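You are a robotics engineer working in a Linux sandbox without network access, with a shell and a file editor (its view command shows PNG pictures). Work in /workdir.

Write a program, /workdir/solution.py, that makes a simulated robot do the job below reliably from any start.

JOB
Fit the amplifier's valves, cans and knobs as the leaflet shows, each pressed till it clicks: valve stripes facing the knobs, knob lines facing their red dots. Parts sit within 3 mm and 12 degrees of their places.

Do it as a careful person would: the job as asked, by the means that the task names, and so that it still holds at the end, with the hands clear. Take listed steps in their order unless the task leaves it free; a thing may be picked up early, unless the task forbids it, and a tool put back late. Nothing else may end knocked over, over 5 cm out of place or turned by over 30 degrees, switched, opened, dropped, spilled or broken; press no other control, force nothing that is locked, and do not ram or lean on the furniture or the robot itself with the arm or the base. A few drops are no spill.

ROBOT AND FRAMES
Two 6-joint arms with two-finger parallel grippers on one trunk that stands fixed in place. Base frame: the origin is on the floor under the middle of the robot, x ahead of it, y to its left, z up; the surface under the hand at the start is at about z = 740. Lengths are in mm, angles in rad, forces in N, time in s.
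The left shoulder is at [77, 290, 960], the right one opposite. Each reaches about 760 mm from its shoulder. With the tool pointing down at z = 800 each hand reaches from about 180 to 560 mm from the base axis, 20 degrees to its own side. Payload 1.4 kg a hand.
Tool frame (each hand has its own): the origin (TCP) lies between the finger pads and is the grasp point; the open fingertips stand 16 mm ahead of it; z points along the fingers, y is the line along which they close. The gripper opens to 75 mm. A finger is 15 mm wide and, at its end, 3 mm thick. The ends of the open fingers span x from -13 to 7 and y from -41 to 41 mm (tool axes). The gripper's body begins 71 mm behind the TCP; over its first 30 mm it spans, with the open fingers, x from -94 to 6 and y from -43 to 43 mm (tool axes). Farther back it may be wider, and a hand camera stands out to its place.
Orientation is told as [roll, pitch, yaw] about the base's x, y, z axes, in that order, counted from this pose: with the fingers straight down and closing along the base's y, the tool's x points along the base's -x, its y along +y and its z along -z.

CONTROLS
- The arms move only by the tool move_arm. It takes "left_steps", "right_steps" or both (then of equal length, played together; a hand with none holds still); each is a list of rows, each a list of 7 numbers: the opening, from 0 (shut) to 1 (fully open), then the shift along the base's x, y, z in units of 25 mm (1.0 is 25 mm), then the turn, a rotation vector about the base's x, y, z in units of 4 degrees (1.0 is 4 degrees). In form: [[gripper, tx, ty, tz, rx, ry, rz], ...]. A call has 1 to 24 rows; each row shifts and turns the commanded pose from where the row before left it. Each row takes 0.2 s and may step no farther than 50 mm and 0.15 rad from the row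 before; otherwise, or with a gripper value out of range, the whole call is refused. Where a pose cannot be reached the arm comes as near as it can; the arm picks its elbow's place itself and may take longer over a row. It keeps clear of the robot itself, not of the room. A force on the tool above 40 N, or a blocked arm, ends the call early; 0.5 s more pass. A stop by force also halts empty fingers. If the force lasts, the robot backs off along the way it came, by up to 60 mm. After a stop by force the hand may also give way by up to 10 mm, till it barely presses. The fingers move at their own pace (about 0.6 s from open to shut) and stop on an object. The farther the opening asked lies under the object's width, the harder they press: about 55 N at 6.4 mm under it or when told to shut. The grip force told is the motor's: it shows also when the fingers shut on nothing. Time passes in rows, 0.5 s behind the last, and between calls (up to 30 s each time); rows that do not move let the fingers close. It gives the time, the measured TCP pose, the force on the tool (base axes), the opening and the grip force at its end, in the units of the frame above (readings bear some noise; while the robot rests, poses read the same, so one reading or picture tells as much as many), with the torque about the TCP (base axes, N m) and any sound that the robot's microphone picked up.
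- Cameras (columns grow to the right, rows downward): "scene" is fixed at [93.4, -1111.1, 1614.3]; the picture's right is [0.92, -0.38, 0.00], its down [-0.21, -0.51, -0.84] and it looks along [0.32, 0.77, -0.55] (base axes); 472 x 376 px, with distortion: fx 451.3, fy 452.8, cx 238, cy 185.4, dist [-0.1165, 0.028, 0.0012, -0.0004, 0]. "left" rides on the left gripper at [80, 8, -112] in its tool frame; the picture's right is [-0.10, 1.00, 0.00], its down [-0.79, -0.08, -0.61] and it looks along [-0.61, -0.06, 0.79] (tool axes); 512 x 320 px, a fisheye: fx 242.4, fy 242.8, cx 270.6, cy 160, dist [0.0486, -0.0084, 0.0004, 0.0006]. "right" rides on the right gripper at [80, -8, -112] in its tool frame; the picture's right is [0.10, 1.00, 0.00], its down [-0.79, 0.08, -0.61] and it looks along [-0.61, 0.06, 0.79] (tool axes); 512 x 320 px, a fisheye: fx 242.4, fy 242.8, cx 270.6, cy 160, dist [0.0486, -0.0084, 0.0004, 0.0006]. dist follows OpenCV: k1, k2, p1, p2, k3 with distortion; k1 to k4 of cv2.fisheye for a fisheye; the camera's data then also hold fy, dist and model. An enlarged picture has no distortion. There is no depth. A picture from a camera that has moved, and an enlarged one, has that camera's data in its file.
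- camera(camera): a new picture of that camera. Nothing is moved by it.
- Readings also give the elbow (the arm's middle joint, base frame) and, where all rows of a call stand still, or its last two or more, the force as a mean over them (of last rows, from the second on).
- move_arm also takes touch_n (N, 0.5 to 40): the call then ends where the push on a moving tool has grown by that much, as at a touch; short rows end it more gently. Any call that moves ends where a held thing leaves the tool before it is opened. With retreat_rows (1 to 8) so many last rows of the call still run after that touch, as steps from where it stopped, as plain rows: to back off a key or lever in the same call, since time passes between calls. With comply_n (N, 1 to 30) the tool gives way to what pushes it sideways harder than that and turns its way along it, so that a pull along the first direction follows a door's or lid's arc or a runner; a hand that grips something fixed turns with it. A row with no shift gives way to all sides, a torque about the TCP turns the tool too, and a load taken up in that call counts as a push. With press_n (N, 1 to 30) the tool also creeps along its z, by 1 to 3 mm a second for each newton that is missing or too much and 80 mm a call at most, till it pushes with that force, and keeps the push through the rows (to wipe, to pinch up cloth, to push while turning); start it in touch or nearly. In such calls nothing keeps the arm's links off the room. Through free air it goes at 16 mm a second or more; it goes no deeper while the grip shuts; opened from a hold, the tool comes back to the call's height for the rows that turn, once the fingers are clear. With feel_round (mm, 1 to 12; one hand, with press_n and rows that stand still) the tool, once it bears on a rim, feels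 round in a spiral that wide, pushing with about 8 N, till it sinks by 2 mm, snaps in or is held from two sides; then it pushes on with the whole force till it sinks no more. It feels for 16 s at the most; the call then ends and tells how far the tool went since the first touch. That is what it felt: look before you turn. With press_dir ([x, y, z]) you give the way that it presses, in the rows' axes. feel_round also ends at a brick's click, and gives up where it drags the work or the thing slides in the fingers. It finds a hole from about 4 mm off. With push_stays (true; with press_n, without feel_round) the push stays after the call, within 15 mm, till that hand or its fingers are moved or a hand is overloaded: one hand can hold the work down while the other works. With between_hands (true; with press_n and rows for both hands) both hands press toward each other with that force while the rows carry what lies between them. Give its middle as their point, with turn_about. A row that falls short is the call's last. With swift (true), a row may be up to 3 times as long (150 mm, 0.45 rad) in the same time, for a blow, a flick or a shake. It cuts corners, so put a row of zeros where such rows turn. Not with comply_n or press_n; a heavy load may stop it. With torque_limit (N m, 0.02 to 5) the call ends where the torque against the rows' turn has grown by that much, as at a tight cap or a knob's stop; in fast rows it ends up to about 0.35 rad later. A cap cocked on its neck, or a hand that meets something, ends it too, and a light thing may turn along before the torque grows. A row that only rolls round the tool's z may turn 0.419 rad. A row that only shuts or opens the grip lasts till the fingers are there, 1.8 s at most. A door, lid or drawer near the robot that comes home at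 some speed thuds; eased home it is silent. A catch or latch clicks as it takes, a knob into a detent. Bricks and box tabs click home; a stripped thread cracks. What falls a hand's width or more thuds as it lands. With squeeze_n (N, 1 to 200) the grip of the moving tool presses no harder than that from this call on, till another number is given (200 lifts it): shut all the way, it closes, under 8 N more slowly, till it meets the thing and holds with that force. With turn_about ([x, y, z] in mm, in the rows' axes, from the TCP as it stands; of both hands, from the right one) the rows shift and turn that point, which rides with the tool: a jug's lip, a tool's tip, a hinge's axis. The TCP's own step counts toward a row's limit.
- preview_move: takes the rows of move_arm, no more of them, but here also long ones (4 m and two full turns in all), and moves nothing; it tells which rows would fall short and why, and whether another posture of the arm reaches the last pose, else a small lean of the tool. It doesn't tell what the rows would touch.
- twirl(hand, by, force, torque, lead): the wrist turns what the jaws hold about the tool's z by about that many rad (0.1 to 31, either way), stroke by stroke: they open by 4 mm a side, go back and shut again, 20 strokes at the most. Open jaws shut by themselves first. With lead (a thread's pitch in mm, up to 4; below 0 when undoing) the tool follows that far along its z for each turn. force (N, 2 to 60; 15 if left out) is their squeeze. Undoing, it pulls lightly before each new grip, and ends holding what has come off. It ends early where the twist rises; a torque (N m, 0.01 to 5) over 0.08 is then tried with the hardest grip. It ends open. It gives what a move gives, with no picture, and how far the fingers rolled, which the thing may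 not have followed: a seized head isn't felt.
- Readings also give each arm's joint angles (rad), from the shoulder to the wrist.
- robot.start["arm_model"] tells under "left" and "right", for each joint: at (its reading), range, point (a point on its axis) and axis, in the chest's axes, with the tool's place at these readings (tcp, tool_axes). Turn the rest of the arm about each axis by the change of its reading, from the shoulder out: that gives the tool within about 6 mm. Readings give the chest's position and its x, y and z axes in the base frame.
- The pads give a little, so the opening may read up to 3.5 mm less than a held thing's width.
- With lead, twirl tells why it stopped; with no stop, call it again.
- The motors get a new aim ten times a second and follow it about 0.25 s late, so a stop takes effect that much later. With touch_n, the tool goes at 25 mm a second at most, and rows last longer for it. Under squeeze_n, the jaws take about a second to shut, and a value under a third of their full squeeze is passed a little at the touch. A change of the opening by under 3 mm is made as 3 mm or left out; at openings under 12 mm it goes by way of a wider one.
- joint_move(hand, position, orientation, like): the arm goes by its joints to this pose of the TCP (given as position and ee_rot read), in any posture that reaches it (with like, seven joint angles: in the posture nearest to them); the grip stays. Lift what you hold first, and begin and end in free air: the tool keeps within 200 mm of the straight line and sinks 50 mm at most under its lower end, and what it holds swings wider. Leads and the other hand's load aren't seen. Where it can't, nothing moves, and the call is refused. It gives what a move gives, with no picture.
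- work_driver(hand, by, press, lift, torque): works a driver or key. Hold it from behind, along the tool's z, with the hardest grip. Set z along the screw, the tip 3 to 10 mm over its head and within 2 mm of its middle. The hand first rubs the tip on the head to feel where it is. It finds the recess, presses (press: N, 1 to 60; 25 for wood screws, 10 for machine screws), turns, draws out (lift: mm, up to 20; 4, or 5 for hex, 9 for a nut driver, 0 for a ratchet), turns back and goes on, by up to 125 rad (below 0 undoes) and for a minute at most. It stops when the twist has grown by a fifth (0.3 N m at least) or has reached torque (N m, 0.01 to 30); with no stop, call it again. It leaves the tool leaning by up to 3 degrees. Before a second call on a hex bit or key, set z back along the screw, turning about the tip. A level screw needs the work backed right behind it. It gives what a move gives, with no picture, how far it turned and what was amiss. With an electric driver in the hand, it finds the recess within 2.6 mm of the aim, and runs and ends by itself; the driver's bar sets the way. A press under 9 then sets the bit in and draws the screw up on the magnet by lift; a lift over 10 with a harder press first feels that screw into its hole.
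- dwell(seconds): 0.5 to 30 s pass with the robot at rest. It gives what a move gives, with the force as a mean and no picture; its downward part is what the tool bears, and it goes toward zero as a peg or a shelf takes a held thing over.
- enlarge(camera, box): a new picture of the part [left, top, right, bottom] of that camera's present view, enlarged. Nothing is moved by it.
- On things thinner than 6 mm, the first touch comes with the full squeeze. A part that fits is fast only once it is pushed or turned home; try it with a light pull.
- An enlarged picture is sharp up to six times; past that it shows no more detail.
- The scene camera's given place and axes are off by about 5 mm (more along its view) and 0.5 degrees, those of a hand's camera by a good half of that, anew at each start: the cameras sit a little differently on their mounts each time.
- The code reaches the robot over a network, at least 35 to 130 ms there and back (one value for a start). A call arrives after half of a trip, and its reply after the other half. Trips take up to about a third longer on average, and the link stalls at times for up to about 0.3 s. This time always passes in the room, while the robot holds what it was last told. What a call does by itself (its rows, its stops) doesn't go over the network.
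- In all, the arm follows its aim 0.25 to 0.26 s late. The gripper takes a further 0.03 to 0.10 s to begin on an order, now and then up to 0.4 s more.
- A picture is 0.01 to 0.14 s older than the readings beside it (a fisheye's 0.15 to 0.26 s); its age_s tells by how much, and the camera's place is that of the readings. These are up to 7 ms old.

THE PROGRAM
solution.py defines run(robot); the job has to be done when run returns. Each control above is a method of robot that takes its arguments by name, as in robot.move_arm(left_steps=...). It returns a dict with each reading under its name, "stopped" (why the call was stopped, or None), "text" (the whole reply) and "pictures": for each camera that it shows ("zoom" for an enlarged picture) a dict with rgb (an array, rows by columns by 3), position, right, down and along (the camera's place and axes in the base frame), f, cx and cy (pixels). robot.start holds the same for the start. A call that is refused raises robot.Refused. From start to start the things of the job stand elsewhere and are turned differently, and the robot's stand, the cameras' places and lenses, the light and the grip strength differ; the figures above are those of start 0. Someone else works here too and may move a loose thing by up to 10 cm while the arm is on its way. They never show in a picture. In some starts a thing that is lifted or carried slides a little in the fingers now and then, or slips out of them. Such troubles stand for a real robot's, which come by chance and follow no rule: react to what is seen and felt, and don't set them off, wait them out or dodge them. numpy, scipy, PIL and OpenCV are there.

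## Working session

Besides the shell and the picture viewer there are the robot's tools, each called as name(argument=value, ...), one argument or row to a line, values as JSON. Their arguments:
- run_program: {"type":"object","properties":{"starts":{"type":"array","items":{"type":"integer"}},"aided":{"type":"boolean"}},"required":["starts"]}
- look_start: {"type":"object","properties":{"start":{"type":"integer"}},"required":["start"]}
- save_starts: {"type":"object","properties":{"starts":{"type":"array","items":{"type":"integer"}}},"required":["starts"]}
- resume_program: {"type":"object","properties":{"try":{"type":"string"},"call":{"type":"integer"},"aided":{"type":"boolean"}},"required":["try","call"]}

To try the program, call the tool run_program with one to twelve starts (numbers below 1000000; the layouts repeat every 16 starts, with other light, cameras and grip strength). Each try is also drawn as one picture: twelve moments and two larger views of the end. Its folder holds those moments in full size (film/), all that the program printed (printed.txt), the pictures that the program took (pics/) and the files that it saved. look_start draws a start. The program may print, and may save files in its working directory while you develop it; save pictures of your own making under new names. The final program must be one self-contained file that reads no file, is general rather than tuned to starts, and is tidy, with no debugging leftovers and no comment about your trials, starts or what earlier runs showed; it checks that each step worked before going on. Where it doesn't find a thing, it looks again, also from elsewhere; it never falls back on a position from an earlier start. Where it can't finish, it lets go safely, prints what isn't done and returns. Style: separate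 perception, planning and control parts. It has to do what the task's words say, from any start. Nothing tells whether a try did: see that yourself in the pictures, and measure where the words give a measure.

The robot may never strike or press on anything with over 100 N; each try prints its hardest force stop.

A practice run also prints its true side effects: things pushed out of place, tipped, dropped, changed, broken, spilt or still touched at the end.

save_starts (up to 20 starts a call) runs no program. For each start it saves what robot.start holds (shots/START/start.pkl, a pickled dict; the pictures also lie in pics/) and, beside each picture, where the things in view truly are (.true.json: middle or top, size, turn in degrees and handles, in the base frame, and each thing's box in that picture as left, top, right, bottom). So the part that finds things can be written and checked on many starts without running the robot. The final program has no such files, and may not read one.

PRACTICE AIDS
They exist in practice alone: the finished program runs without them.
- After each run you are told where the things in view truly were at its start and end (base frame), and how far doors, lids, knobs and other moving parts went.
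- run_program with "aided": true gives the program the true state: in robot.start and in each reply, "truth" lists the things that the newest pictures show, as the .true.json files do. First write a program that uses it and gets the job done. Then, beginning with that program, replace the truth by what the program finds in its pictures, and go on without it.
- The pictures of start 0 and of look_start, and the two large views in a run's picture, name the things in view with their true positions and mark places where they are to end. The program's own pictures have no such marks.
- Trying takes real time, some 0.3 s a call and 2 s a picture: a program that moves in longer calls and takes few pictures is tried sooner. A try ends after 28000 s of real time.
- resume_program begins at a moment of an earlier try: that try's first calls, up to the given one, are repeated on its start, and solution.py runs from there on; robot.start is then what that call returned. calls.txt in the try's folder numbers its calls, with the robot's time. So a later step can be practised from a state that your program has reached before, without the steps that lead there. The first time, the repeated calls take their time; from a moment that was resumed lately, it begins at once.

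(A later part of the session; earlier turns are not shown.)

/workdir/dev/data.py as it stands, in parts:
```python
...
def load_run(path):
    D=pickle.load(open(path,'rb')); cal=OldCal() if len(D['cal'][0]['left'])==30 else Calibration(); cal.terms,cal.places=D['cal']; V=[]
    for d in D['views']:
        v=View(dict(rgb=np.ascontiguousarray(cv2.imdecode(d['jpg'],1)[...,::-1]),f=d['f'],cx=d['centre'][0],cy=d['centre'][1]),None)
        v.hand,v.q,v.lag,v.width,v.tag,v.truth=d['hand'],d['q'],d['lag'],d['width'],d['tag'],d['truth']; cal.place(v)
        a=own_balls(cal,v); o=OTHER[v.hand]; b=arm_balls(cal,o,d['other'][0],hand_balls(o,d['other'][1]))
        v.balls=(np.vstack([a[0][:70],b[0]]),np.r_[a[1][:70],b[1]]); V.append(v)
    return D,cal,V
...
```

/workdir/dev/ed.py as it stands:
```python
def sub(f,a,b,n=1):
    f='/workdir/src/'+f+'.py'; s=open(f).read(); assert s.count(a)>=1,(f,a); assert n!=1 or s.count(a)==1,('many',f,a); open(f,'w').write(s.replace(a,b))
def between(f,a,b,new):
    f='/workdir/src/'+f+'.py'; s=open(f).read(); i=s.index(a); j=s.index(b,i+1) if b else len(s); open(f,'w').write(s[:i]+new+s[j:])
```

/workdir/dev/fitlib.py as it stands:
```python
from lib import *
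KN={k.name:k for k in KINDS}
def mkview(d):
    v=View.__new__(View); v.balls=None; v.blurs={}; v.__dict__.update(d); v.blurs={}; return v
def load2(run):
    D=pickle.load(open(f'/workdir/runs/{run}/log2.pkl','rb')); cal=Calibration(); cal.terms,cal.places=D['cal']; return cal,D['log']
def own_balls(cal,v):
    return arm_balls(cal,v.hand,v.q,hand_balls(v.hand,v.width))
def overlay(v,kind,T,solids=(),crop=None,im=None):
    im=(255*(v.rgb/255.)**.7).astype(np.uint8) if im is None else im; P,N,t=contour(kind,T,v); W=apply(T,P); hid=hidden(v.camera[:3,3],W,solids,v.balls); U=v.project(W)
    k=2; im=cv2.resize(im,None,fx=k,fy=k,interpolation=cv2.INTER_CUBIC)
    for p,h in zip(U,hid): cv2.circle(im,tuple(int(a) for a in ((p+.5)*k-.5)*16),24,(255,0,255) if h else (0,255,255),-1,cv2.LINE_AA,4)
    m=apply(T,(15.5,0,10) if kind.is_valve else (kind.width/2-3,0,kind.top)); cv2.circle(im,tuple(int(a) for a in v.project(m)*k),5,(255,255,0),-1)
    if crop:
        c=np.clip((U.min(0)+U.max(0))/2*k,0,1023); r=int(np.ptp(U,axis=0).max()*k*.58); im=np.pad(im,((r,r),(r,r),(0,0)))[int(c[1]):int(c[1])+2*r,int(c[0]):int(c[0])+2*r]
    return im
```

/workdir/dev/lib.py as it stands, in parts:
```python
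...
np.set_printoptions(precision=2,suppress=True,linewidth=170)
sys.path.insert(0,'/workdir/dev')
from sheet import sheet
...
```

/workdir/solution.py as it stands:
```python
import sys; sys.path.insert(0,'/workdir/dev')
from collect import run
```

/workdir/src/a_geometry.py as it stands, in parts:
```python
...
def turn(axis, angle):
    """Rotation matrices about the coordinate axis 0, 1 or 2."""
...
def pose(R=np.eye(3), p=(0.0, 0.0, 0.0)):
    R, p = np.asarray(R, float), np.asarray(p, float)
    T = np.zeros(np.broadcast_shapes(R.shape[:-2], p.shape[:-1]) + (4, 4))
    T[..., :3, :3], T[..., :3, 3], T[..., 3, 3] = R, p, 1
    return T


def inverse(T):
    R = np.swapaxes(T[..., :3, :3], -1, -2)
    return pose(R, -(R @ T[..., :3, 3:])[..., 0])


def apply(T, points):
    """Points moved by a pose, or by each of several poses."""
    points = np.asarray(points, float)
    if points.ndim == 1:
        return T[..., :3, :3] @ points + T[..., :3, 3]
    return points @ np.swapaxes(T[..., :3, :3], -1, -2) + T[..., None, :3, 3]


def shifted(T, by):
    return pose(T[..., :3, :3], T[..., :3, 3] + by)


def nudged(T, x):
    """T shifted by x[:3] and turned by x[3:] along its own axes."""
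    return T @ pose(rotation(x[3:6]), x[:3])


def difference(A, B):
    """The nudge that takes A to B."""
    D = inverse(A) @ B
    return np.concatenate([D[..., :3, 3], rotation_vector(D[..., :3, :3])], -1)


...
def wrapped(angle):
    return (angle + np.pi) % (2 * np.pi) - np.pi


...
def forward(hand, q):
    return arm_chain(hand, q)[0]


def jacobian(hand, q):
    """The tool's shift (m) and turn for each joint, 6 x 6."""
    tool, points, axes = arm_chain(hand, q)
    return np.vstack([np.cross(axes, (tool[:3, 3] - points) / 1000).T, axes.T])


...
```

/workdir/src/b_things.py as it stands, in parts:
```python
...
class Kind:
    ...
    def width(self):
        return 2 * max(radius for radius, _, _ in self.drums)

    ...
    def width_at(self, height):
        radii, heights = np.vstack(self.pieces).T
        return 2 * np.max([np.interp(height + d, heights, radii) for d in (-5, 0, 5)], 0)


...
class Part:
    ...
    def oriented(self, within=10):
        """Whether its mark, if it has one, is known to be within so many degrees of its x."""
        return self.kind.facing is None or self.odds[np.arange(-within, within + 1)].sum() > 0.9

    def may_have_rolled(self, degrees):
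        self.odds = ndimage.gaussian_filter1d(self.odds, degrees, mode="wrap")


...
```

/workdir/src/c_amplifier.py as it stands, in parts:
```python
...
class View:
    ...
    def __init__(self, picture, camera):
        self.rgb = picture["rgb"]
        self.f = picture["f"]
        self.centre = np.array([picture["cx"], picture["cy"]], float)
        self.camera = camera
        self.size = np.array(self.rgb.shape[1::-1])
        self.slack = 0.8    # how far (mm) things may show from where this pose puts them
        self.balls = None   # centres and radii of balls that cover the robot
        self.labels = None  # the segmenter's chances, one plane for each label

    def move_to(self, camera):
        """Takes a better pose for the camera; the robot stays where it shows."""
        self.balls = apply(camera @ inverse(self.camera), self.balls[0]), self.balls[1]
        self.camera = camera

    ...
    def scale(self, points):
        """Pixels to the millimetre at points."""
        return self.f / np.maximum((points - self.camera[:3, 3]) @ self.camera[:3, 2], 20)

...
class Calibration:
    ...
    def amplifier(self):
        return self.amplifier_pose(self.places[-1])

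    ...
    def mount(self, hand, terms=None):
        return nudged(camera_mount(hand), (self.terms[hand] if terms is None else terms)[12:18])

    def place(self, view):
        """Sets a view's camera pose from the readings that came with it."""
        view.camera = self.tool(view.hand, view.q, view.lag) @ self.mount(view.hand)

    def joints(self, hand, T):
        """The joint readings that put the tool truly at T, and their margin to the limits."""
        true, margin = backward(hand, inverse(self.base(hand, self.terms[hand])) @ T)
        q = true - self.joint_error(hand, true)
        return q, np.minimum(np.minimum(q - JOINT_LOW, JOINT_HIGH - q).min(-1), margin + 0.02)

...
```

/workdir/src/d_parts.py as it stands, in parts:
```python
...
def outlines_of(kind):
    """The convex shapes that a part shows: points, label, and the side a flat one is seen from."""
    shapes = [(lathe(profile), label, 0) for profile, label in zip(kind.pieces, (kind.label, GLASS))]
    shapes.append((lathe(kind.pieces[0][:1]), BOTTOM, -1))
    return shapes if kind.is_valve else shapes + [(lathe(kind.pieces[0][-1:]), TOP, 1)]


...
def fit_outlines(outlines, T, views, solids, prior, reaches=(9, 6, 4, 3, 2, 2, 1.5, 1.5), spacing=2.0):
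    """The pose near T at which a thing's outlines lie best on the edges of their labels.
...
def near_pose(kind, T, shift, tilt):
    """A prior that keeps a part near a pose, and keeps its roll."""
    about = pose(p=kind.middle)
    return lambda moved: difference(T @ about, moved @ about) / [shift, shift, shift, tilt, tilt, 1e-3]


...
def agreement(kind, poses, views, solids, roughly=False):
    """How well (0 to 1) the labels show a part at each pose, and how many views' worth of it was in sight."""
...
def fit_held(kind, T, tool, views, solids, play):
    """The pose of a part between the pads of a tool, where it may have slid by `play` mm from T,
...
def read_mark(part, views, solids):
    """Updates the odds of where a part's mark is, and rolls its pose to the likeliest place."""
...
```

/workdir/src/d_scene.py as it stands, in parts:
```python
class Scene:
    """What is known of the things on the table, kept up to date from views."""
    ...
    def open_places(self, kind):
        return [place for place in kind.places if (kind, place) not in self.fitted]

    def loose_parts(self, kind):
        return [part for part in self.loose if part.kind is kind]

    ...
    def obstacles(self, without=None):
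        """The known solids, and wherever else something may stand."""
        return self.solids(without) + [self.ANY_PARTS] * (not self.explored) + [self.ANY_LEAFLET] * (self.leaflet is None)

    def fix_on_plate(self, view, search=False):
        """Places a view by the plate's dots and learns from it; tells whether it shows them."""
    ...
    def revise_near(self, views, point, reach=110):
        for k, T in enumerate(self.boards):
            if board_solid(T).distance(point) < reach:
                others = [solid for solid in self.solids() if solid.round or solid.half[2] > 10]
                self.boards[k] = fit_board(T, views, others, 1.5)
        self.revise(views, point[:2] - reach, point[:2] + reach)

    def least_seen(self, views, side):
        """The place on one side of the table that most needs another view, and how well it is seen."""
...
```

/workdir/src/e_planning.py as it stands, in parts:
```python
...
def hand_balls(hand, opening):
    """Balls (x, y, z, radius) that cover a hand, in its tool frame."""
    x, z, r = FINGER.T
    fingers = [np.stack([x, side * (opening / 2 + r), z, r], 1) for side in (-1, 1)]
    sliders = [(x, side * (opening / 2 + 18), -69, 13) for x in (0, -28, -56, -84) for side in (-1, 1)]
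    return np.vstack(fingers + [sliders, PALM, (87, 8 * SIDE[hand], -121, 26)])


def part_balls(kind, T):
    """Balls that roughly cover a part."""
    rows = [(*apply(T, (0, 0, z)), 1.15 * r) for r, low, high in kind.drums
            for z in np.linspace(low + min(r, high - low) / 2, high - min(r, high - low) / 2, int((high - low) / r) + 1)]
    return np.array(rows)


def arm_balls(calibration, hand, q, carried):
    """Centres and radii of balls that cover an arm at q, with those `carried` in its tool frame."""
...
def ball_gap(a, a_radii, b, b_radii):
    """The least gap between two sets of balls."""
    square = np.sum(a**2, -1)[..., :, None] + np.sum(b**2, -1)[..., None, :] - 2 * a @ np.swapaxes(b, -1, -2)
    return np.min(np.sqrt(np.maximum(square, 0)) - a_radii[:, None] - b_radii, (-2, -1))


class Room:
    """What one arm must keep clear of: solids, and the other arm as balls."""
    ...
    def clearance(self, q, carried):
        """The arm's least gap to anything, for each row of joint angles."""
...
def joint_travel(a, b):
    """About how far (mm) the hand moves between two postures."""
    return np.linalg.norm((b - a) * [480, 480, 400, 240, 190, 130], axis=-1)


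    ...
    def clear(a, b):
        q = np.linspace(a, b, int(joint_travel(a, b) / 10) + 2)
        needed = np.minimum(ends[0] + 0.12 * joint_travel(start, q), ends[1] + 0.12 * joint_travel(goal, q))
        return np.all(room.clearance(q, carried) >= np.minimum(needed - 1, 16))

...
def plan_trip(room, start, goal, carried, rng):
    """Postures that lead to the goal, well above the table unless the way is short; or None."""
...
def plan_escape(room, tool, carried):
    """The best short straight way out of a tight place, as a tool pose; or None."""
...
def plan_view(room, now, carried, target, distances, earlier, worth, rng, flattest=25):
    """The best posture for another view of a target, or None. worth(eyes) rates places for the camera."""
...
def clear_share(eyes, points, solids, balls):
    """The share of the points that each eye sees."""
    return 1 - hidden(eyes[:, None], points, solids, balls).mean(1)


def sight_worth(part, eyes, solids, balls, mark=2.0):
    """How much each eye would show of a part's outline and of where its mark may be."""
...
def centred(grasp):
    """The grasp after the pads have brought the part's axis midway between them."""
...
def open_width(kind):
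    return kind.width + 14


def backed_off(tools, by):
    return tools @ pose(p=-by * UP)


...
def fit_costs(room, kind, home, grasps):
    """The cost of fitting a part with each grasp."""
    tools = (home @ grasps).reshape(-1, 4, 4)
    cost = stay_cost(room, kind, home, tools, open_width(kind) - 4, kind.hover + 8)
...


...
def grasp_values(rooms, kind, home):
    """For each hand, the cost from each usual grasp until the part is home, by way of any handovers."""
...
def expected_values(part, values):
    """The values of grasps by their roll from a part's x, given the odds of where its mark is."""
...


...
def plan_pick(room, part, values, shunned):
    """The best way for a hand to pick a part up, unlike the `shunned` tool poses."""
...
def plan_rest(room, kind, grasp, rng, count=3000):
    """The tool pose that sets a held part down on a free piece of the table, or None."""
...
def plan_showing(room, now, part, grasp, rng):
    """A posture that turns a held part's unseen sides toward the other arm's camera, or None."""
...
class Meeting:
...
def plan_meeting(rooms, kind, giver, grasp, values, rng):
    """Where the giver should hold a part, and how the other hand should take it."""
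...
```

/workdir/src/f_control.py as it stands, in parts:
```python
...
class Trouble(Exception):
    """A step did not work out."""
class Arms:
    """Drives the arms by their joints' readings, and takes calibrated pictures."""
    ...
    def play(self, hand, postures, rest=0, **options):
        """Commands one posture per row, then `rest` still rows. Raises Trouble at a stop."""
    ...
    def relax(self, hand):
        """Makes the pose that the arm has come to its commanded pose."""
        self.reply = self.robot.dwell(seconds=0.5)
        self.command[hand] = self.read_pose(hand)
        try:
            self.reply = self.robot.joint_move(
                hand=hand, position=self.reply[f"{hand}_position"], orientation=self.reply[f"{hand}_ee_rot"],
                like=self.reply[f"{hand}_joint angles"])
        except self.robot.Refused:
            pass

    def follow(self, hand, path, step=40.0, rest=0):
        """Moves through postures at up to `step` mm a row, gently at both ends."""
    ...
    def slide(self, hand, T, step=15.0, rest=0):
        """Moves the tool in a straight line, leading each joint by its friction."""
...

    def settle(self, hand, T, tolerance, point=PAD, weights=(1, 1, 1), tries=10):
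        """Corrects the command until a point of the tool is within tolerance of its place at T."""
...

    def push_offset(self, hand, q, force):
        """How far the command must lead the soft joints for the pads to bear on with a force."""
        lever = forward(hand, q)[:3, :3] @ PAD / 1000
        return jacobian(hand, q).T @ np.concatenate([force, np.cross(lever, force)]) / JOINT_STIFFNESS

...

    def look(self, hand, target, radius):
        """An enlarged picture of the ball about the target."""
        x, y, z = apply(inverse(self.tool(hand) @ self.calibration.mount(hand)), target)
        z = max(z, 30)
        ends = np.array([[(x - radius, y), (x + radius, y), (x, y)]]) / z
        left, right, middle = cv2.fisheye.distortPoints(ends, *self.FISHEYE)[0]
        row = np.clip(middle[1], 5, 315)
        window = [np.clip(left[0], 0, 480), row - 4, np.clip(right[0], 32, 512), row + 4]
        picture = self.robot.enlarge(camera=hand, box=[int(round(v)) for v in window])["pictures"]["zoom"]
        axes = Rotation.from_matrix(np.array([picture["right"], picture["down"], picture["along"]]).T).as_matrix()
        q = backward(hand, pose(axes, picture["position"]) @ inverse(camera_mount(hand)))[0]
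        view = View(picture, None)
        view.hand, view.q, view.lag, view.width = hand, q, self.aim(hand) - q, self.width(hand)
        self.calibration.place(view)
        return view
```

```bash
cd /workdir; cat > src/g_job.py <<'EOF'
class Rig:
    """Moves the arms through the scene and looks at it. At most one part is held at a time."""

    def __init__(self, robot):
        self.scene = Scene()
        self.calibration = self.scene.calibration
        self.arms = Arms(robot, self.calibration)
        self.rng = np.random.default_rng(0)
        self.holder = self.part = self.grasp = None

    def hold(self, hand, part, grasp):
        self.holder, self.part, self.grasp = hand, part, grasp

    def held(self):
        """The held part, at the pose that the readings give."""
        self.part.pose = self.arms.tool(self.holder) @ inverse(self.grasp)
        return self.part

    def carried(self, hand):
        balls = hand_balls(hand, self.arms.width(hand))
        return np.vstack([balls, part_balls(self.part.kind, inverse(self.grasp))]) if hand == self.holder else balls

    def arm(self, hand, tools=()):
        """Balls that cover an arm where it is and at the tool poses."""
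        q = [self.arms.joints(hand)] + [self.calibration.joints(hand, T)[0] for T in tools]
        centres, radii = arm_balls(self.calibration, hand, np.array(q), self.carried(hand))
        return centres.reshape(-1, 3), np.tile(radii, len(q))

    def body(self, hand, opening=None):
        """Balls that cover an arm without what it holds."""
        return arm_balls(self.calibration, hand, self.arms.joints(hand), hand_balls(hand, self.arms.width(hand)))

    def room(self, hand, other_tools=()):
        return Room(self.calibration, hand, self.scene.obstacles(), self.arm(OTHER[hand], other_tools))

    def rooms_alone(self, without=None):
        """Each arm's room with the other arm out of the way."""
        return {hand: Room(self.calibration, hand, self.scene.obstacles(without)) for hand in HANDS}

    def go(self, hand, q):
        path = plan_trip(self.room(hand), self.arms.joints(hand), q, self.carried(hand), self.rng)
        if not path and OTHER[hand] != self.holder and self.park(OTHER[hand]):
            path = plan_trip(self.room(hand), self.arms.joints(hand), q, self.carried(hand), self.rng)
        if not path:
            raise Trouble(f"the {hand} arm finds no clear way")
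        self.arms.follow(hand, path, rest=2)

    def go_to(self, hand, tool):
        q, margin = self.calibration.joints(hand, tool)
        if margin < 0.01:
            raise Trouble(f"the {hand} arm cannot reach its goal")
        self.go(hand, q)

    def park(self, hand):
        """Takes an arm out of the way; tells whether it had to move."""
        q = self.calibration.joints(hand, pose(turn(2, 0.5 * SIDE[hand]) @ TOOL_DOWN, (250, 400 * SIDE[hand], 960)))[0]
        if joint_travel(q, self.arms.joints(hand)) < 30:
            return False
        path = plan_trip(self.room(hand), self.arms.joints(hand), q, self.carried(hand), self.rng)
        if not path:
            raise Trouble(f"the {hand} arm finds no way to its resting place")
        self.arms.follow(hand, path)
        return True

    def make_way(self, hand, tools):
        """Parks the other arm if it is near where this one is going."""
        centres, radii = self.arm(hand, tools)
        count = len(radii) // (len(tools) + 1)
        if ball_gap(centres[count:], radii[count:], *self.arm(OTHER[hand])) < 60:
            self.park(OTHER[hand])

    def escape(self, hand):
        """Draws a hand out from among things."""
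        room, carried = self.room(hand), self.carried(hand)
        for _ in range(2):
            if room.clearance(self.arms.joints(hand)[None], carried)[0] < 10:
                tool = plan_escape(room, self.arms.tool(hand), carried)
                if tool is not None:
                    self.arms.slide(hand, tool, 8)

    def look(self, hand, target, radius, search=False):
        view = self.arms.look(hand, target, radius)
        view.balls = tuple(np.concatenate([own[:SEEN_BALLS], other]) for own, other in zip(self.body(hand), self.body(OTHER[hand])))
        view.labels = self.scene.segmenter(view.rgb, view.scale(target))
        view.on_plate = self.scene.fix_on_plate(view, search)
        return view

    def move_to_view(self, hand, target, distances, earlier, worth=None, other_tools=(), flattest=25):
        """Takes a camera to a new view of the target; tells whether there was one."""
        solids, balls = self.scene.solids(), self.body(OTHER[hand])
        worth = worth or (lambda eyes: 4 * clear_share(eyes, target + 80 * CIRCLE[::30] + 20 * UP, solids, balls))
        q = plan_view(self.room(hand, other_tools), self.arms.joints(hand), self.carried(hand),
                      target, distances, earlier, worth, self.rng, flattest)
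        if q is not None:
            self.go(hand, q)
        return q is not None

    def move_to_part(self, hand, part, earlier, other_tools=(), mark=2.0, flattest=15):
        """Takes a camera to a new view of a part."""
        solids, balls = self.scene.solids(part), self.body(OTHER[hand])
        if len(other_tools):
            q = self.calibration.joints(OTHER[hand], other_tools[0])[0]
            balls = arm_balls(self.calibration, OTHER[hand], q, hand_balls(OTHER[hand], self.arms.width(OTHER[hand])))
        return self.move_to_view(hand, part.middle, (150, 330), earlier,
                                 lambda eyes: sight_worth(part, eyes, solids, balls, mark), other_tools, flattest)

    def find_amplifier(self, hand, count):
        """Views of the amplifier's plate, which also calibrate the arm."""
        views, placed = [], 0
        self.park(OTHER[hand])
        for attempt in range(count + 8):
            if placed or (self.calibration.places and attempt == 0):
                target, radius, distances = self.calibration.amplifier[:3, 3], 150, (200, 300)
            else:
                target, radius, distances = np.array([470, 0, PLATE_Z]) + 100 * CIRCLE[attempt * 137 % 360] * (attempt > 1), 210, (260, 330)
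            if self.move_to_view(hand, target, distances, views, flattest=40 if placed else 55):
                views.append(self.look(hand, target, radius, search=True))
                placed += views[-1].on_plate
            if placed == count:
                return views
        raise Trouble("the amplifier is not to be seen")

    def scan(self, hand, views):
        """Adds views until all of a hand's side of the table has been seen."""
        mine = []
        for _ in range(12):
            target, seen = self.scene.least_seen(views, SIDE[hand])
            if seen > 2.2:
                break
            if self.move_to_view(hand, target, (260, 400), mine[-3:], flattest=35):
                mine.append(self.look(hand, target, 210))
                views.append(mine[-1])
        for side in (-1, 1) * (self.scene.leaflet is None):
            target = np.array([780, 130 * side + 60 * SIDE[hand], 860])
            if self.move_to_view(hand, target, (380, 520), [], flattest=15):
                views.append(self.look(hand, target, 330))

    def survey(self):
        """Looks over the whole table."""
        views = []
        for hand in HANDS:
            views += self.find_amplifier(hand, 2 if self.scene.explored else 6)
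            self.scan(hand, views)
        for view in views:
            if not view.on_plate:
                view.move_to(self.calibration.camera(view))
            view.slack = 1.5
        self.scene.map(views)


class Fitter(Rig):
    """The skills of the job, each of which checks that it worked."""

    def __init__(self, robot):
        super().__init__(robot)
        self.shunned = []   # tool poses of picks that came to nothing

    def examine(self, part, hand):
        """Looks closely at a loose part and at what is round it."""
        views, middle = [], part.middle
        self.make_way(hand, [pose(TOOL_DOWN, middle * [0.7, 1, 1] + 120 * UP)])
        for _ in range(3):
            if self.move_to_part(hand, part, views):
                views.append(self.look(hand, middle, 105))
        self.scene.revise_near(views, middle)
        if part not in self.scene.loose:
            raise Trouble(f"a {part.kind.name} is not where it was")
        return views

    def choose(self, kind):
        """The part of a kind to fit next, its place, and the hand that should pick it."""
        if not self.scene.loose_parts(kind):
            self.survey()
        parts, places = self.scene.loose_parts(kind)[:3], self.scene.open_places(kind)
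        if not parts:
            raise Trouble(f"no {kind.name} is to be seen")
        picks = {}
        for part, place in itertools.product(parts, places):
            rooms = self.rooms_alone(part)
            values = grasp_values(rooms, kind, self.scene.home(kind, place))
            picks[part, place] = min((plan_pick(rooms[hand], part, values[hand], self.shunned) for hand in HANDS),
                                     key=lambda pick: pick.cost)

        def total(choice):
            rest = [pick.cost for (part, place), pick in picks.items() if part is not choice[0] and place != choice[1]]
            return 1.01 * min(picks[choice].cost, 50) + min(rest + [40])

        part, place = min(picks, key=total)
        return part, place, picks[part, place].hand or HANDS[int(part.middle[1] < 0)]

    def pick_up(self, part, place, hand):
        views, kind = self.examine(part, hand), part.kind
        rooms = self.rooms_alone(part)
        values = grasp_values(rooms, kind, self.scene.home(kind, place))
        pick = plan_pick(rooms[hand], part, values[hand], self.shunned)
        if pick.hand is None:
            raise Trouble(f"the {hand} hand cannot get at a {kind.name}")
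        self.make_way(hand, pick.way)
        self.arms.set_opening(hand, pick.opening)
        self.go_to(hand, pick.way[0])
        way = self.sight_in(hand, part, views, pick.way)
        self.shunned.append(way[-1])
        for tool in way[1:]:
            self.arms.slide(hand, tool, 8 if len(way) == 2 else 5)
            self.arms.settle(hand, tool, 0.9, tries=5)
        if np.linalg.norm(apply(self.arms.tool(hand), PAD) - apply(way[-1], PAD)) > 4:
            raise Trouble(f"the {hand} hand is held up on its way to a {kind.name}")
        self.scene.loose.remove(part)
        part.may_have_rolled(10 if part.lying else 2)
        self.grip(hand, part, pick.grasp)
        self.arms.slide(hand, shifted(self.arms.tool(hand), 30 * UP), 8, rest=2)
        self.check_grip()
        self.shunned.pop()

    def sight_in(self, hand, part, views, way):
        """The way to a part, corrected by a last look from where it begins."""
        view = self.look(hand, part.middle, 0.5 * part.kind.top + 35)
        solids = self.scene.solids(part)
        for earlier in views:
            earlier.slack = max(earlier.slack, 1.2)
        view.slack = 0.2
        T = fit_outlines(outlines_of(part.kind), part.pose, views + [view], solids, near_pose(part.kind, part.pose, 3, 0.03))
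        score, sight = agreement(part.kind, T[None], [view], solids)
        pad = apply(way[-1], PAD)
        shift = apply(T @ inverse(part.pose), pad) - pad
        if sight[0] > 0.25 and score[0] < 0.5 or np.linalg.norm(shift) > 5:
            raise Trouble(f"a {part.kind.name} has moved")
        part.pose = shifted(part.pose, shift)
        return shifted(way, shift)

    def grip(self, hand, part, grasp):
        self.arms.shut(hand)
        self.hold(hand, part, grasp)
        self.check_grip()

    def gripping(self, hand, kind):
        return 0.6 * kind.width_at(kind.top - 6) < self.arms.width(hand) < kind.width + 4

    def check_grip(self):
        if not self.gripping(self.holder, self.part.kind):
            raise Trouble(f"the {self.holder} hand has no proper hold of a {self.part.kind.name}")

    def look_at_held(self, hand):
        part = self.held()
        return self.look(hand, part.middle, 0.5 * part.kind.top + 60)

    def measure_held(self, views, play):
        """Learns from views how the held part sits in the fingers."""
        part, tool, solids = self.held(), self.arms.tool(self.holder), self.scene.solids()
        T, score, sight = fit_held(part.kind, part.pose, tool, views, solids, play)
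        if sight > 0.2 and score < 0.6 and play < 12:
            T, score, sight = fit_held(part.kind, part.pose, tool, views, solids, 14)
        if sight > 0.2 and score < 0.45:
            raise Trouble(f"the {part.kind.name} does not sit in the {self.holder} hand as it should")
        part.pose = T
        read_mark(part, views, solids)
        self.grasp = inverse(part.pose) @ tool

    def inspect(self):
        """Finds out how the held part sits and where its mark is."""
        hand = self.holder
        views = [self.look_at_held(hand)]
        self.measure_held(views, 6)
        for _ in range(3):
            if self.part.oriented(16):
                break
            q = plan_showing(self.rooms_alone()[hand], self.arms.joints(hand), self.part, self.grasp, self.rng)
            if q is not None:
                self.make_way(hand, [self.calibration.tool(hand, q)])
                self.go(hand, q)
            views = [self.look_at_held(hand)]
            if self.move_to_part(OTHER[hand], self.held(), [], mark=12, flattest=-20):
                views.append(self.look_at_held(OTHER[hand]))
                views[-1].slack = 2.0
            self.measure_held(views, 4)

    def homes(self, place):
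        """The poses at which the held part would be home."""
        home = self.scene.home(self.part.kind, place)
        return home @ pose(turn(2, np.arange(0, 360, 10 if self.part.kind.facing is None else 360) * DEG))

    def bring_home(self, place):
        """Fits the held part, after passing it between the hands until one can."""
        kind, rooms = self.part.kind, self.rooms_alone()
        values = grasp_values(rooms, kind, self.scene.home(kind, place))
        for _ in range(6):
            self.inspect()
            homes = self.homes(place)
            costs = fit_costs(rooms[self.holder], kind, homes[0], inverse(homes[0]) @ homes @ self.grasp)
            direct = costs.min() if self.part.oriented(16) else np.inf
            meeting = Meeting(np.inf)
            if direct > HANDOVER_COST + 1:
                meeting = plan_meeting(rooms, kind, self.holder, self.grasp,
                                       expected_values(self.part, values[OTHER[self.holder]]), self.rng)
            if np.isfinite(direct) and direct <= meeting.cost:
                return self.fit(place, homes[np.argmin(costs)])
            if not np.isfinite(meeting.cost):
                break
            self.hand_over(meeting)
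        self.put_down()
        raise Trouble(f"no hand could take the {kind.name} to its place")

    def hand_over(self, meeting):
        giver, taker, part, kind = self.holder, OTHER[self.holder], self.part, self.part.kind
        self.make_way(giver, [self.calibration.tool(giver, meeting.giver)])
        self.go(giver, meeting.giver)
        self.arms.set_opening(taker, open_width(kind))
        views = [self.look_at_held(giver)]
        if self.move_to_part(taker, self.held(), views, mark=0, flattest=-20):
            views.append(self.look_at_held(taker))
        self.go_to(taker, backed_off(self.held().pose @ meeting.grasp, 60))
        views.append(self.look_at_held(taker))
        for view in views:
            view.slack = 3.0 if view.hand == giver else 1.0
        views[-1].slack = 0.2
        planned, solids = self.held().pose, self.scene.solids()
        T, score, _ = fit_held(kind, planned, self.arms.tool(giver), views, solids, 5)
        tool = T @ meeting.grasp
        if score < 0.5 or np.linalg.norm(apply(tool, PAD) - apply(planned @ meeting.grasp, PAD)) > 7:
            raise Trouble(f"the {kind.name} has slid in the {giver} hand")
        for step in (backed_off(tool, 30), tool):
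            self.arms.slide(taker, step, 8)
            self.arms.settle(taker, step, 1.0, tries=4)
        grasp = centred(inverse(T) @ self.arms.tool(taker))
        self.arms.shut(taker)
        if not self.gripping(taker, kind):
            self.arms.set_opening(taker, open_width(kind))
            self.arms.slide(taker, backed_off(tool, 60))
            raise Trouble(f"the {taker} hand missed the {kind.name}")
        self.arms.set_opening(giver, open_width(kind))
        self.hold(taker, part, grasp)
        part.may_have_rolled(2)
        self.arms.slide(giver, backed_off(self.arms.tool(giver), 60), 10)
        self.check_grip()

    def above(self, home, height):
        return shifted(home, height * UP) @ self.grasp

    def height(self):
        return self.held().pose[2, 3] - PLATE_Z

    def fit(self, place, home):
        """Lines the held part up over its place with both cameras, lets it in and presses it home."""
        hand, helper, kind = self.holder, OTHER[self.holder], self.part.kind
        low, high = kind.rim + 2, kind.hover + 8
        way = [self.above(home, low), self.above(home, 0), self.above(home, high), backed_off(self.above(home, 0), 45)]
        self.make_way(hand, way)
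        self.go_to(hand, self.above(home, high))
        watchers = [hand]
        if self.move_to_part(helper, Part(kind, shifted(home, low * UP), self.part.odds), [self.look_at_held(hand)], way):
            watchers.append(helper)
        self.align(watchers, place, home, 5)
        for miss in SEARCH:
            aim = nudged(home, miss)
            self.hover(aim, low)
            self.align(watchers, place, home, 2)
            self.hover(aim, low)
            if self.let_in(aim):
                break
        else:
            self.hover(home, high)
            raise Trouble(f"the {kind.name} does not go into its place")
        self.press()
        self.scene.fitted.append((kind, place))
        self.let_go(open_width(kind) - 4)

    def align(self, watchers, place, home, play):
        """Measures the held part against the plate."""
        views = [self.look_at_held(hand) for hand in watchers]
        if not any(view.on_plate for view in views):
            raise Trouble("the amplifier is not where it was")
        self.measure_held(views, play)
        if not np.isfinite(fit_costs(self.rooms_alone()[self.holder], self.part.kind, home, self.grasp[None])[0]):
            raise Trouble(f"the {self.part.kind.name} cannot be fitted as it is held")

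    def hover(self, home, height):
        tool = self.above(home, height)
        self.arms.slide(self.holder, tool, 8)
        self.arms.settle(self.holder, tool, 0.45, apply(inverse(self.grasp), -self.part.kind.rim / 2 * UP), (1, 1, 0.4))

    def let_in(self, home):
        """Lowers the held part gently; tells whether it went in."""
        for height, stuck in ((self.part.kind.rim - 7, self.part.kind.rim - 2.5), (1, 5.5)):
            self.arms.slide(self.holder, self.above(home, height), 3, rest=1)
            if self.height() > stuck:
                self.arms.slide(self.holder, self.above(home, self.part.kind.rim + 5), 5)
                return False
        return True

    def press(self):
        """Presses the held part down, harder each time, until it clicks."""
        for force in PRESSES:
            self.arms.push(self.holder, -force * UP)
            if self.arms.clicked():
                return
        raise Trouble(f"the {self.part.kind.name} does not click")

    def let_go(self, opening):
        hand = self.holder
        self.arms.set_opening(hand, opening)
        self.hold(None, None, None)
        self.arms.slide(hand, backed_off(self.arms.tool(hand), 45), 10)

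    def put_down(self):
        """Sets the held part down on a free piece of the table."""
        hand, part = self.holder, self.part
        tool = plan_rest(self.rooms_alone()[hand], part.kind, self.grasp, self.rng)
        if tool is None:
            raise Trouble(f"there is nowhere to set the {part.kind.name} down")
        self.make_way(hand, [tool, shifted(tool, 30 * UP)])
        self.go_to(hand, shifted(tool, 30 * UP))
        self.arms.slide(hand, tool, 5)
        self.arms.settle(hand, tool, 1.0, tries=3)
        self.scene.loose.append(Part(part.kind, self.held().pose))
        self.let_go(open_width(part.kind))

    def recover(self):
        """Gets both hands clear after trouble, keeping hold of a part if one is still held."""
        self.arms.wait()
        if self.holder and not self.gripping(self.holder, self.part.kind):
            hand, kind = self.holder, self.part.kind
            fallen = self.held().middle * [1, 1, 0] + 765 * UP
            self.scene.loose.append(Part(kind, pose(p=fallen - kind.middle)))
            self.hold(None, None, None)
            self.arms.set_opening(hand, max(open_width(kind), self.arms.width(hand) + 8))
        for hand in sorted(HANDS, key=lambda hand: hand == self.holder):
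            self.escape(hand)

    def fit_next(self, kind):
        """Fits one more part of a kind, trying again after trouble."""
        place, trouble, count = None, None, len(self.scene.fitted)
        for _ in range(ATTEMPTS):
            try:
                if trouble:
                    self.recover()
                if len(self.scene.fitted) > count:
                    return
                if not self.holder:
                    part, place, hand = self.choose(kind)
                    self.pick_up(part, place, hand)
                return self.bring_home(place)
            except Trouble as error:
                trouble = error
                print(f"Trying again: {trouble}.")
        raise trouble

    def finish(self):
        """Leaves nothing in the hands and takes them clear."""
        for _ in range(3):
            try:
                self.recover()
                if self.holder:
                    self.put_down()
                for hand in HANDS:
                    self.park(hand)
                return
            except Trouble as trouble:
                print(f"While clearing the hands: {trouble}.")


SEEN_BALLS = 70
ATTEMPTS = 8
PRESSES = (20, 30, 37, 37)
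SEARCH = np.array([(0, 0, 0), (0, 0, 0), (1.3, 0, 0), (-1.3, 0, 0), (0, 1.3, 0), (0, -1.3, 0), (0, 0, 10), (0, 0, -10)]) \
    @ np.array([(1, 0, 0, 0, 0, 0), (0, 1, 0, 0, 0, 0), (0, 0, 0, 0, 0, DEG)])


def run(robot):
    fitter = Fitter(robot)
    try:
        fitter.survey()
        for kind in KINDS:
            for _ in kind.places:
                fitter.fit_next(kind)
    except Trouble as trouble:
        print(f"Stopping: {trouble}.")
    fitter.finish()
    missing = [kind.name for kind in KINDS for _ in fitter.scene.open_places(kind)]
    print("Not fitted: " + ", ".join(missing) + "." if missing else "All parts are fitted and have clicked home.")
EOF
cat > /tmp/e.py <<'EOF'
import sys; sys.path.insert(0,'/workdir/dev'); from ed import *
between('c_amplifier','    def place(self, view)','    def joints(','''    def camera(self, view):
        """A view's camera pose by the readings that came with it."""
        return self.tool(view.hand, view.q, view.lag) @ self.mount(view.hand)

''')
sub('f_control','self.calibration.place(view)','view.camera = self.calibration.camera(view)')
sub('c_amplifier','''        self.labels = None  #''','''        self.on_plate = False  # whether the plate's dots have placed it
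        self.labels = None  #''')
between('f_control','    def push_offset(','    def look(','''    def push(self, hand, force):
        """One stroke in which the pads bear on with a force, by leading the soft joints."""
        q = self.joints(hand)
        lever = forward(hand, q)[:3, :3] @ PAD / 1000
        lead = jacobian(hand, q).T @ np.concatenate([force, np.cross(lever, force)]) / JOINT_STIFFNESS
        try:
            self.play(hand, q + lead * np.array([0.2, 0.4, 0.6, 0.75, 0.9, 1, 1, 1, 0.7, 0.4, 0.15, 0, 0])[:, None])
        except Trouble:
            pass    # a stop on force has ended the stroke, which is all it could do anyway

    def clicked(self):
        """Whether a click was heard since the last time of asking."""
        heard, self.sounds = any("snap" in sound or "click" in sound for sound in self.sounds), []
        return heard

    def set_opening(self, hand, opening):
        self.opening[hand] = min(opening, FULL_OPENING)
        self.play(hand, [], 2)

    def shut(self, hand):
        self.opening[hand] = 0.0
        self.play(hand, [], 4)

    def wait(self):
        self.reply = self.robot.dwell(seconds=0.5)

''')
sub('f_control','''        self.reply = self.robot.dwell(seconds=0.5)
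        self.command[hand] = self.read_pose''','''        self.wait()
        self.command[hand] = self.read_pose''')
EOF
python /tmp/e.py; sed -i 's/cal.place(v)/v.camera=cal.camera(v)/' dev/data.py; sed -i 's/v.camera=cal.camera(v)/v.camera=cal.tool(v.hand,v.q,v.lag)@cal.mount(v.hand)/' dev/data.py; sed -n 140,152p runs/015_start11/out.txt; grep -n "stroke" -B2 -A12 runs/015_start11/*.py | head -60; ls runs/015_start11
```

```text
    [0.1 0.5 0.  0.3 0.1 0.2] F [ 2. -2.  2.] 23.5 []
F6 [ 0.1  0.3 -0.2 -0.2  0.   0. ] F [-2.  3.  2.] 23.5 []
F9 [-0.   0.2  0.1 -0.3 -0.1 -0.1] F [-3.  3.  2.] 23.5 []
F12 [-0.   0.3  0.1 -0.2 -0.3 -0.2] F [-0.  1.  2.] 23.5 []
F15 [ 0.4 -0.2  0.  -0.3 -0.3 -0.2] F [ 0. -1.  2.] 23.5 []
F18 [ 0.5 -0.  -0.1 -0.3 -0.3 -0.2] F [-2.  3.  1.] 23.5 []
F21 [ 0.5  0.1 -0.2 -0.3 -0.3 -0.2] F [-2.  3.  2.] 23.5 []
F24 [-0.   0.2 -0.2 -0.5 -0.2 -0.2] F [ 1. -2.  3.] 23.5 []
F27 [ 0.   0.3 -1.5 -0.3 -0.4 -0.3] F [-3.  4.  2.] 23.5 ['heard: snap']
F30 [ 0.4  0.2 -1.6 -0.3 -0.3 -0.3] F [-3.  4.  1.] 23.5 []
F33 [-0.7  0.6 -1.4 -0.4 -0.2 -0.3] F [ 1. -1.  2.] 23.5 []
the left arm: stopped in row 12 (left hand): the arm was blocked; the commanded pose is now the measured one
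relaxed [-0.2  0.1 -1.3 -0.7 -0.6 -0.3] F [-1.  3. -1.] 23.5 []
calls.txt
film
film.png
log.pkl
log2.pkl
out.txt
pics
printed.txt
solution.py
```

```bash
cd /workdir; cat > dev/build.py <<'EOF'
import glob,sys
parts=[open(f).read().strip('\n') for f in sorted(glob.glob('/workdir/src/*.py'))]
s='\n\n\n'.join(parts)+'\n'
if len(sys.argv)>1: s+='\n\n'+open('/workdir/dev/hook.py').read()+''.join(open(f'/workdir/dev/{a}.py').read() for a in sys.argv[2:])
open('/workdir/solution.py','w').write(s); compile(s,'solution.py','exec'); print(len(s),s.count('\n'))
EOF
cat > dev/hook.py <<'EOF'
import pickle, time, traceback, os
cv2.setNumThreads(1)
np.set_printoptions(precision=1,suppress=True,linewidth=200)
ZC={'rect':35,'powe':36,'driv':23,'scre':34.5,'volu':9,'tone':9}
class G: f=None; views=[]; truth=None; amp=None; fitter=None; depth=0; calls=0; t0=0
def P(*a): print(f"{G.fitter.arms.reply['time'] if G.fitter else 0:6.0f} #{G.calls:<4d}"+' '*G.depth,*a,file=G.f,flush=True)
def note(tr):
    if tr:
        G.truth=tr
        for t in tr:
            if t['name']=='valve amplifier': G.amp=pose(turn(2,t['yaw']*DEG),(*t['centre'][:2],795))
def terr(part,frame=None):
    if not G.truth or G.amp is None or not G.fitter.calibration.places: return ''
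    W=G.fitter.calibration.amplifier@inverse(G.amp); c=apply(part.pose,(0,0,ZC[part.kind.name[:4]])); ts=[t for t in G.truth if t['name']==part.kind.name]
    if not ts: return 'unseen'
    t=min(ts,key=lambda t:np.linalg.norm(apply(W,np.array(t['centre'],float))-c)); tilt=np.degrees(np.arccos(np.clip(part.pose[2,2],-1,1))); s=f"err{c-apply(W,np.array(t['centre'],float))} tilt {tilt:.0f}/{t['tilt']:.0f}"
    if t['tilt']<12 and part.kind.facing: s+=f" roll {wrapped(np.arctan2(part.pose[1,0],part.pose[0,0])-np.arctan2(W[1,0],W[0,0])-part.kind.facing-t['yaw']*DEG)/DEG:.0f}"
    return s
class Bot:
    def __init__(s,r): s.r=r; s.start=r.start; s.Refused=r.Refused; note(r.start.get('truth'))
    def __getattr__(s,n):
        def call(**k):
            r=getattr(s.r,n)(**k); G.calls+=1
            if n=='enlarge': G.truth=None; note(r.get('truth'))
            else:
                ex=[l for l in r['text'].split('\n') if not l.startswith(('left_','right_','chest','time'))and 'joints allow' not in l and l.strip()]
                if ex: P('>>',n,' | '.join(ex)[:300])
            return r
        return call
def spy(cls,name,before=None,after=None):
    old=getattr(cls,name)
    def new(s,*a,**k):
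        if before: P(name,before(s,*a,**k))
        G.depth+=1
        try: r=old(s,*a,**k)
        except Trouble as e: G.depth-=1; P(name,'TROUBLE',e); raise
        G.depth-=1
        if after:
            x=after(s,r,*a,**k)
            if x is not None: P(name+':',x)
        return r
    setattr(cls,name,new)
def fspy(name,after):
    old=globals()[name]
    def new(*a,**k):
        r=old(*a,**k); x=after(r,*a,**k)
        if x is not None: P(name+':',x)
        return r
    globals()[name]=new
def saveview(s,v,hand,target,radius,search=False):
    o=OTHER[hand]; fr=traceback.extract_stack(); tag='/'.join(f.name for f in fr if f.name in ('find_amplifier','scan','examine','sight_in','inspect','hand_over','fit','align','check_home','review'))
    G.views.append(dict(jpg=cv2.imencode('.jpg',v.rgb[...,::-1],[cv2.IMWRITE_JPEG_QUALITY,95,cv2.IMWRITE_JPEG_SAMPLING_FACTOR,cv2.IMWRITE_JPEG_SAMPLING_FACTOR_444])[1],tag=tag,f=v.f,centre=v.centre,hand=hand,q=v.q,lag=v.lag,width=v.width,other=(s.arms.joints(o),s.arms.width(o)),truth=G.truth,
      camera=v.camera,on_plate=v.on_plate,balls=v.balls,scale=v.scale(target),amp=s.calibration.amplifier if s.calibration.places else None,call=G.calls,held=s.holder and (s.holder,s.part.kind.name,s.grasp.copy(),s.arms.tool(s.holder),id(s.part),s.part.oriented()),fitted=[(k.name,p) for k,p in s.scene.fitted],loose=[(p.kind.name,p.pose.copy(),p.oriented()) for p in s.scene.loose],boards=list(s.scene.boards),leaflet=s.scene.leaflet)); v.index=len(G.views)-1
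def dump(): pickle.dump(dict(views=G.views,cal=(G.fitter.calibration.terms,G.fitter.calibration.places),amp=G.amp),open('data.pkl','wb'))
D6=np.array([1,1,1,57.3,57.3,57.3])
spy(Rig,'look',None,saveview)
spy(Rig,'survey',lambda s:'',lambda s,r:f"views {len(G.views)} boards {[b[:2,3] for b in s.scene.boards]} leaf {None if s.scene.leaflet is None else (s.scene.leaflet[:2,3],round(np.arctan2(s.scene.leaflet[1,0],s.scene.leaflet[0,0])/DEG))} "+' '.join(f"{p.kind.name[:2]}{p.middle.round().astype(int)}" for p in s.scene.loose))
spy(Fitter,'examine',lambda s,p,h:f"{p.kind.name} {h} {p.middle}",lambda s,r,p,h:f"v{[v.index for v in r]} {p.middle} {terr(p)} oriented {p.oriented()} n={len(s.scene.loose)}")
fspy('plan_pick',lambda r,room,part,*a:None if r.hand is None or G.depth<2 else f"{r.hand} cost {r.cost:.1f} open {r.opening} way {len(r.way)} z {r.way[-1][:3,2]*10}")
spy(Fitter,'sight_in',None,lambda s,r,h,p,v,way:f"v{len(G.views)-1} shift {r[0,:3,3]-way[0,:3,3]} {terr(p)}")
spy(Fitter,'grip',None,lambda s,r,h,*a:f"width {s.arms.width(h)}")
fspy('fit_held',lambda r,kind,T,tool,views,sol,play:f"v{[(v.index,v.hand[0]+'P'*v.on_plate) for v in views]} play {play} d{difference(T@pose(p=kind.middle),r[0]@pose(p=kind.middle))[:5]*D6[:5]} score {r[1]:.2f} sight {r[2]:.2f} {terr(Part(kind,r[0]))}")
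spy(Fitter,'inspect',None,lambda s,r:f"oriented {s.part.oriented(16)} {s.part.odds[np.arange(-16,17)].sum():.2f}")
fspy('plan_meeting',lambda r,*a:f"{r.cost:.1f}")
spy(Fitter,'hand_over',lambda s,m:s.holder,lambda s,r,m:f"width {s.arms.width(s.holder)}")
spy(Fitter,'fit',lambda s,place,home:f"{s.part.kind.name} {s.holder} z {(home@s.grasp)[:3,2]*10} cost {fit_costs(s.rooms_alone()[s.holder],s.part.kind,home,s.grasp[None])[0]:.1f}",lambda s,r,*a:dump())
spy(Fitter,'hover',None,lambda s,r,home,h:f"{difference(shifted(home,h*UP),s.held().pose)*D6}")
spy(Fitter,'let_in',None,lambda s,r,home:f"{r} {difference(home,s.held().pose)*D6}")
spy(Arms,'push',None,lambda s,r,h,f:f"{-f[2]:.0f}N z {G.fitter.height():.1f}")
spy(Fitter,'pick_up',lambda *a:''); spy(Fitter,'put_down',lambda *a:''); spy(Fitter,'recover',lambda *a:''); spy(Fitter,'choose'); spy(Fitter,'bring_home')
_init=Fitter.__init__
def init(s,robot): _init(s,robot); G.fitter=s
Fitter.__init__=init
_run=run
def run(robot):
    G.f=open('out.txt','w'); G.t0=time.process_time()
    try: _run(Bot(robot))
    except Exception: P(traceback.format_exc()); print('CRASH',traceback.format_exc().splitlines()[-1])
    P('cpu',round(time.process_time()-G.t0),'views',len(G.views)); dump()
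EOF
sleep 560; tail -1 dev/net3.log
```

```text
6000 1170 [0.3743 0.0165 0.0097 0.0039]
```

```bash
cd /workdir; python dev/build.py log
```

```text
179729 2865
```

run_program(
  starts=[11,5],
  aided=true,
)

```text
start 11: the program ran to its end; ended at 391 s after 196 calls; force stops 0; side effects: amp rectifier is still touched; picture: runs/018_start11/film.png
truly, at the start (base frame, mm): valve amplifier middle [510.0, 17.0, 796.0], turned -4.0 degrees; rectifier valve middle [595.0, 186.0, 793.0], turned -55.0 degrees; power valve middle [595.0, 254.0, 794.0], turned -110.0 degrees; power valve middle [592.0, -308.0, 794.0], turned -40.0 degrees; driver valve middle [525.0, 254.0, 781.0], turned -75.0 degrees; driver valve middle [483.0, -397.0, 755.0], turned -3.0 degrees; screening can middle [525.0, 186.0, 792.0], turned -90.0 degrees; screening can middle [608.0, -219.0, 780.0], turned -84.0 degrees; tone knob middle [435.0, 169.0, 767.0], turned -70.0 degrees; volume knob middle [537.0, -217.0, 767.0], turned 83.0 degrees; tone knob middle [423.0, -321.0, 767.0], turned -23.0 degrees; valve board middle [525.0, 220.0, 749.0], turned -90.0 degrees; knob board middle [522.0, -274.0, 749.0], turned -90.0 degrees
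truly, at the end (base frame, mm): valve amplifier middle [510.0, 17.0, 796.0], turned -4.0 degrees; rectifier valve middle [341.0, -128.0, 840.0], turned -5.0 degrees; power valve middle [595.0, 254.0, 794.0], turned -110.0 degrees; power valve middle [592.0, -308.0, 794.0], turned -40.0 degrees; driver valve middle [525.0, 254.0, 781.0], turned -75.0 degrees; driver valve middle [483.0, -397.0, 755.0], turned -3.0 degrees; screening can middle [525.0, 186.0, 792.0], turned -90.0 degrees; screening can middle [608.0, -219.0, 780.0], turned -84.0 degrees; tone knob middle [435.0, 169.0, 767.0], turned -70.0 degrees; volume knob middle [537.0, -217.0, 767.0], turned 83.0 degrees; tone knob middle [423.0, -321.0, 767.0], turned -23.0 degrees; knob board middle [522.0, -274.0, 749.0], turned -90.0 degrees; valve board middle [525.0, 220.0, 749.0], turned -90.0 degrees; amplifier leaflet middle [801.0, -48.0, 873.0], turned -88.0 degrees
Trying again: a rectifier valve has moved.
Trying again: a rectifier valve has moved.
Trying again: the rectifier valve cannot be fitted as it is held.
Trying again: the rectifier valve has slid in the left hand.
Trying again: the right hand missed the rectifier valve.
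Trying again: the rectifier valve has slid in the left hand.
Trying again: the rectifier valve has slid in the left hand.
Trying again: the rectifier valve has slid in the left hand.
Stopping: the rectifier valve has slid in the left hand.
CRASH ValueError: operands could not be broadcast together with remapped shapes [original->remapped]: (1102,4,4)->(1102,newaxis,newaxis) (0,4,4)->(0,newaxis,newaxis)  and requested shape (4,4)

start 5: the program ran to its end; ended at 357 s after 170 calls; force stops 0; side effects: amp rectifier is still touched; picture: runs/018_start5/film.png
truly, at the start (base frame, mm): valve amplifier middle [496.0, 12.0, 796.0], turned 173.0 degrees; rectifier valve middle [564.0, 186.0, 793.0], turned -73.0 degrees; power valve middle [585.0, 251.0, 794.0], turned -128.0 degrees; power valve middle [356.0, -257.0, 755.0], turned -89.0 degrees; driver valve middle [519.0, 272.0, 781.0], turned -93.0 degrees; driver valve middle [545.0, -403.0, 755.0], turned -178.0 degrees; screening can middle [427.0, 228.0, 780.0], turned -103.0 degrees; screening can middle [525.0, -246.0, 792.0], turned -90.0 degrees; tone knob middle [445.0, 287.0, 767.0], turned -69.0 degrees; volume knob middle [582.0, -255.0, 767.0], turned -96.0 degrees; tone knob middle [471.0, -402.0, 749.0], turned -96.0 degrees; valve board middle [508.0, 240.0, 749.0], turned -108.0 degrees; knob board middle [525.0, -280.0, 749.0], turned -90.0 degrees
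truly, at the end (base frame, mm): valve amplifier middle [496.0, 12.0, 796.0], turned 173.0 degrees; rectifier valve middle [291.0, 142.0, 832.0], turned -172.0 degrees; power valve middle [585.0, 251.0, 794.0], turned -128.0 degrees; power valve middle [356.0, -257.0, 755.0], turned -89.0 degrees; driver valve middle [519.0, 272.0, 781.0], turned -93.0 degrees; driver valve middle [545.0, -403.0, 755.0], turned -178.0 degrees; screening can middle [433.0, 225.0, 780.0], turned -23.0 degrees; screening can middle [525.0, -246.0, 792.0], turned -90.0 degrees; tone knob middle [445.0, 287.0, 767.0], turned -69.0 degrees; volume knob middle [582.0, -255.0, 767.0], turned -96.0 degrees; tone knob middle [471.0, -402.0, 749.0], turned -96.0 degrees; valve board middle [508.0, 240.0, 749.0], turned -108.0 degrees; knob board middle [525.0, -280.0, 749.0], turned -90.0 degrees
Trying again: the rectifier valve cannot be fitted as it is held.
Trying again: the rectifier valve has slid in the left hand.
Trying again: the rectifier valve has slid in the left hand.
Trying again: the rectifier valve has slid in the left hand.
Trying again: the rectifier valve has slid in the left hand.
Trying again: the rectifier valve has slid in the left hand.
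Trying again: the rectifier valve has slid in the left hand.
Trying again: the rectifier valve has slid in the left hand.
Stopping: the rectifier valve has slid in the left hand.
CRASH ValueError: operands could not be broadcast together with remapped shapes [original->remapped]: (932,4,4)->(932,newaxis,newaxis) (0,4,4)->(0,newaxis,newaxis)  and requested shape (4,4)
```

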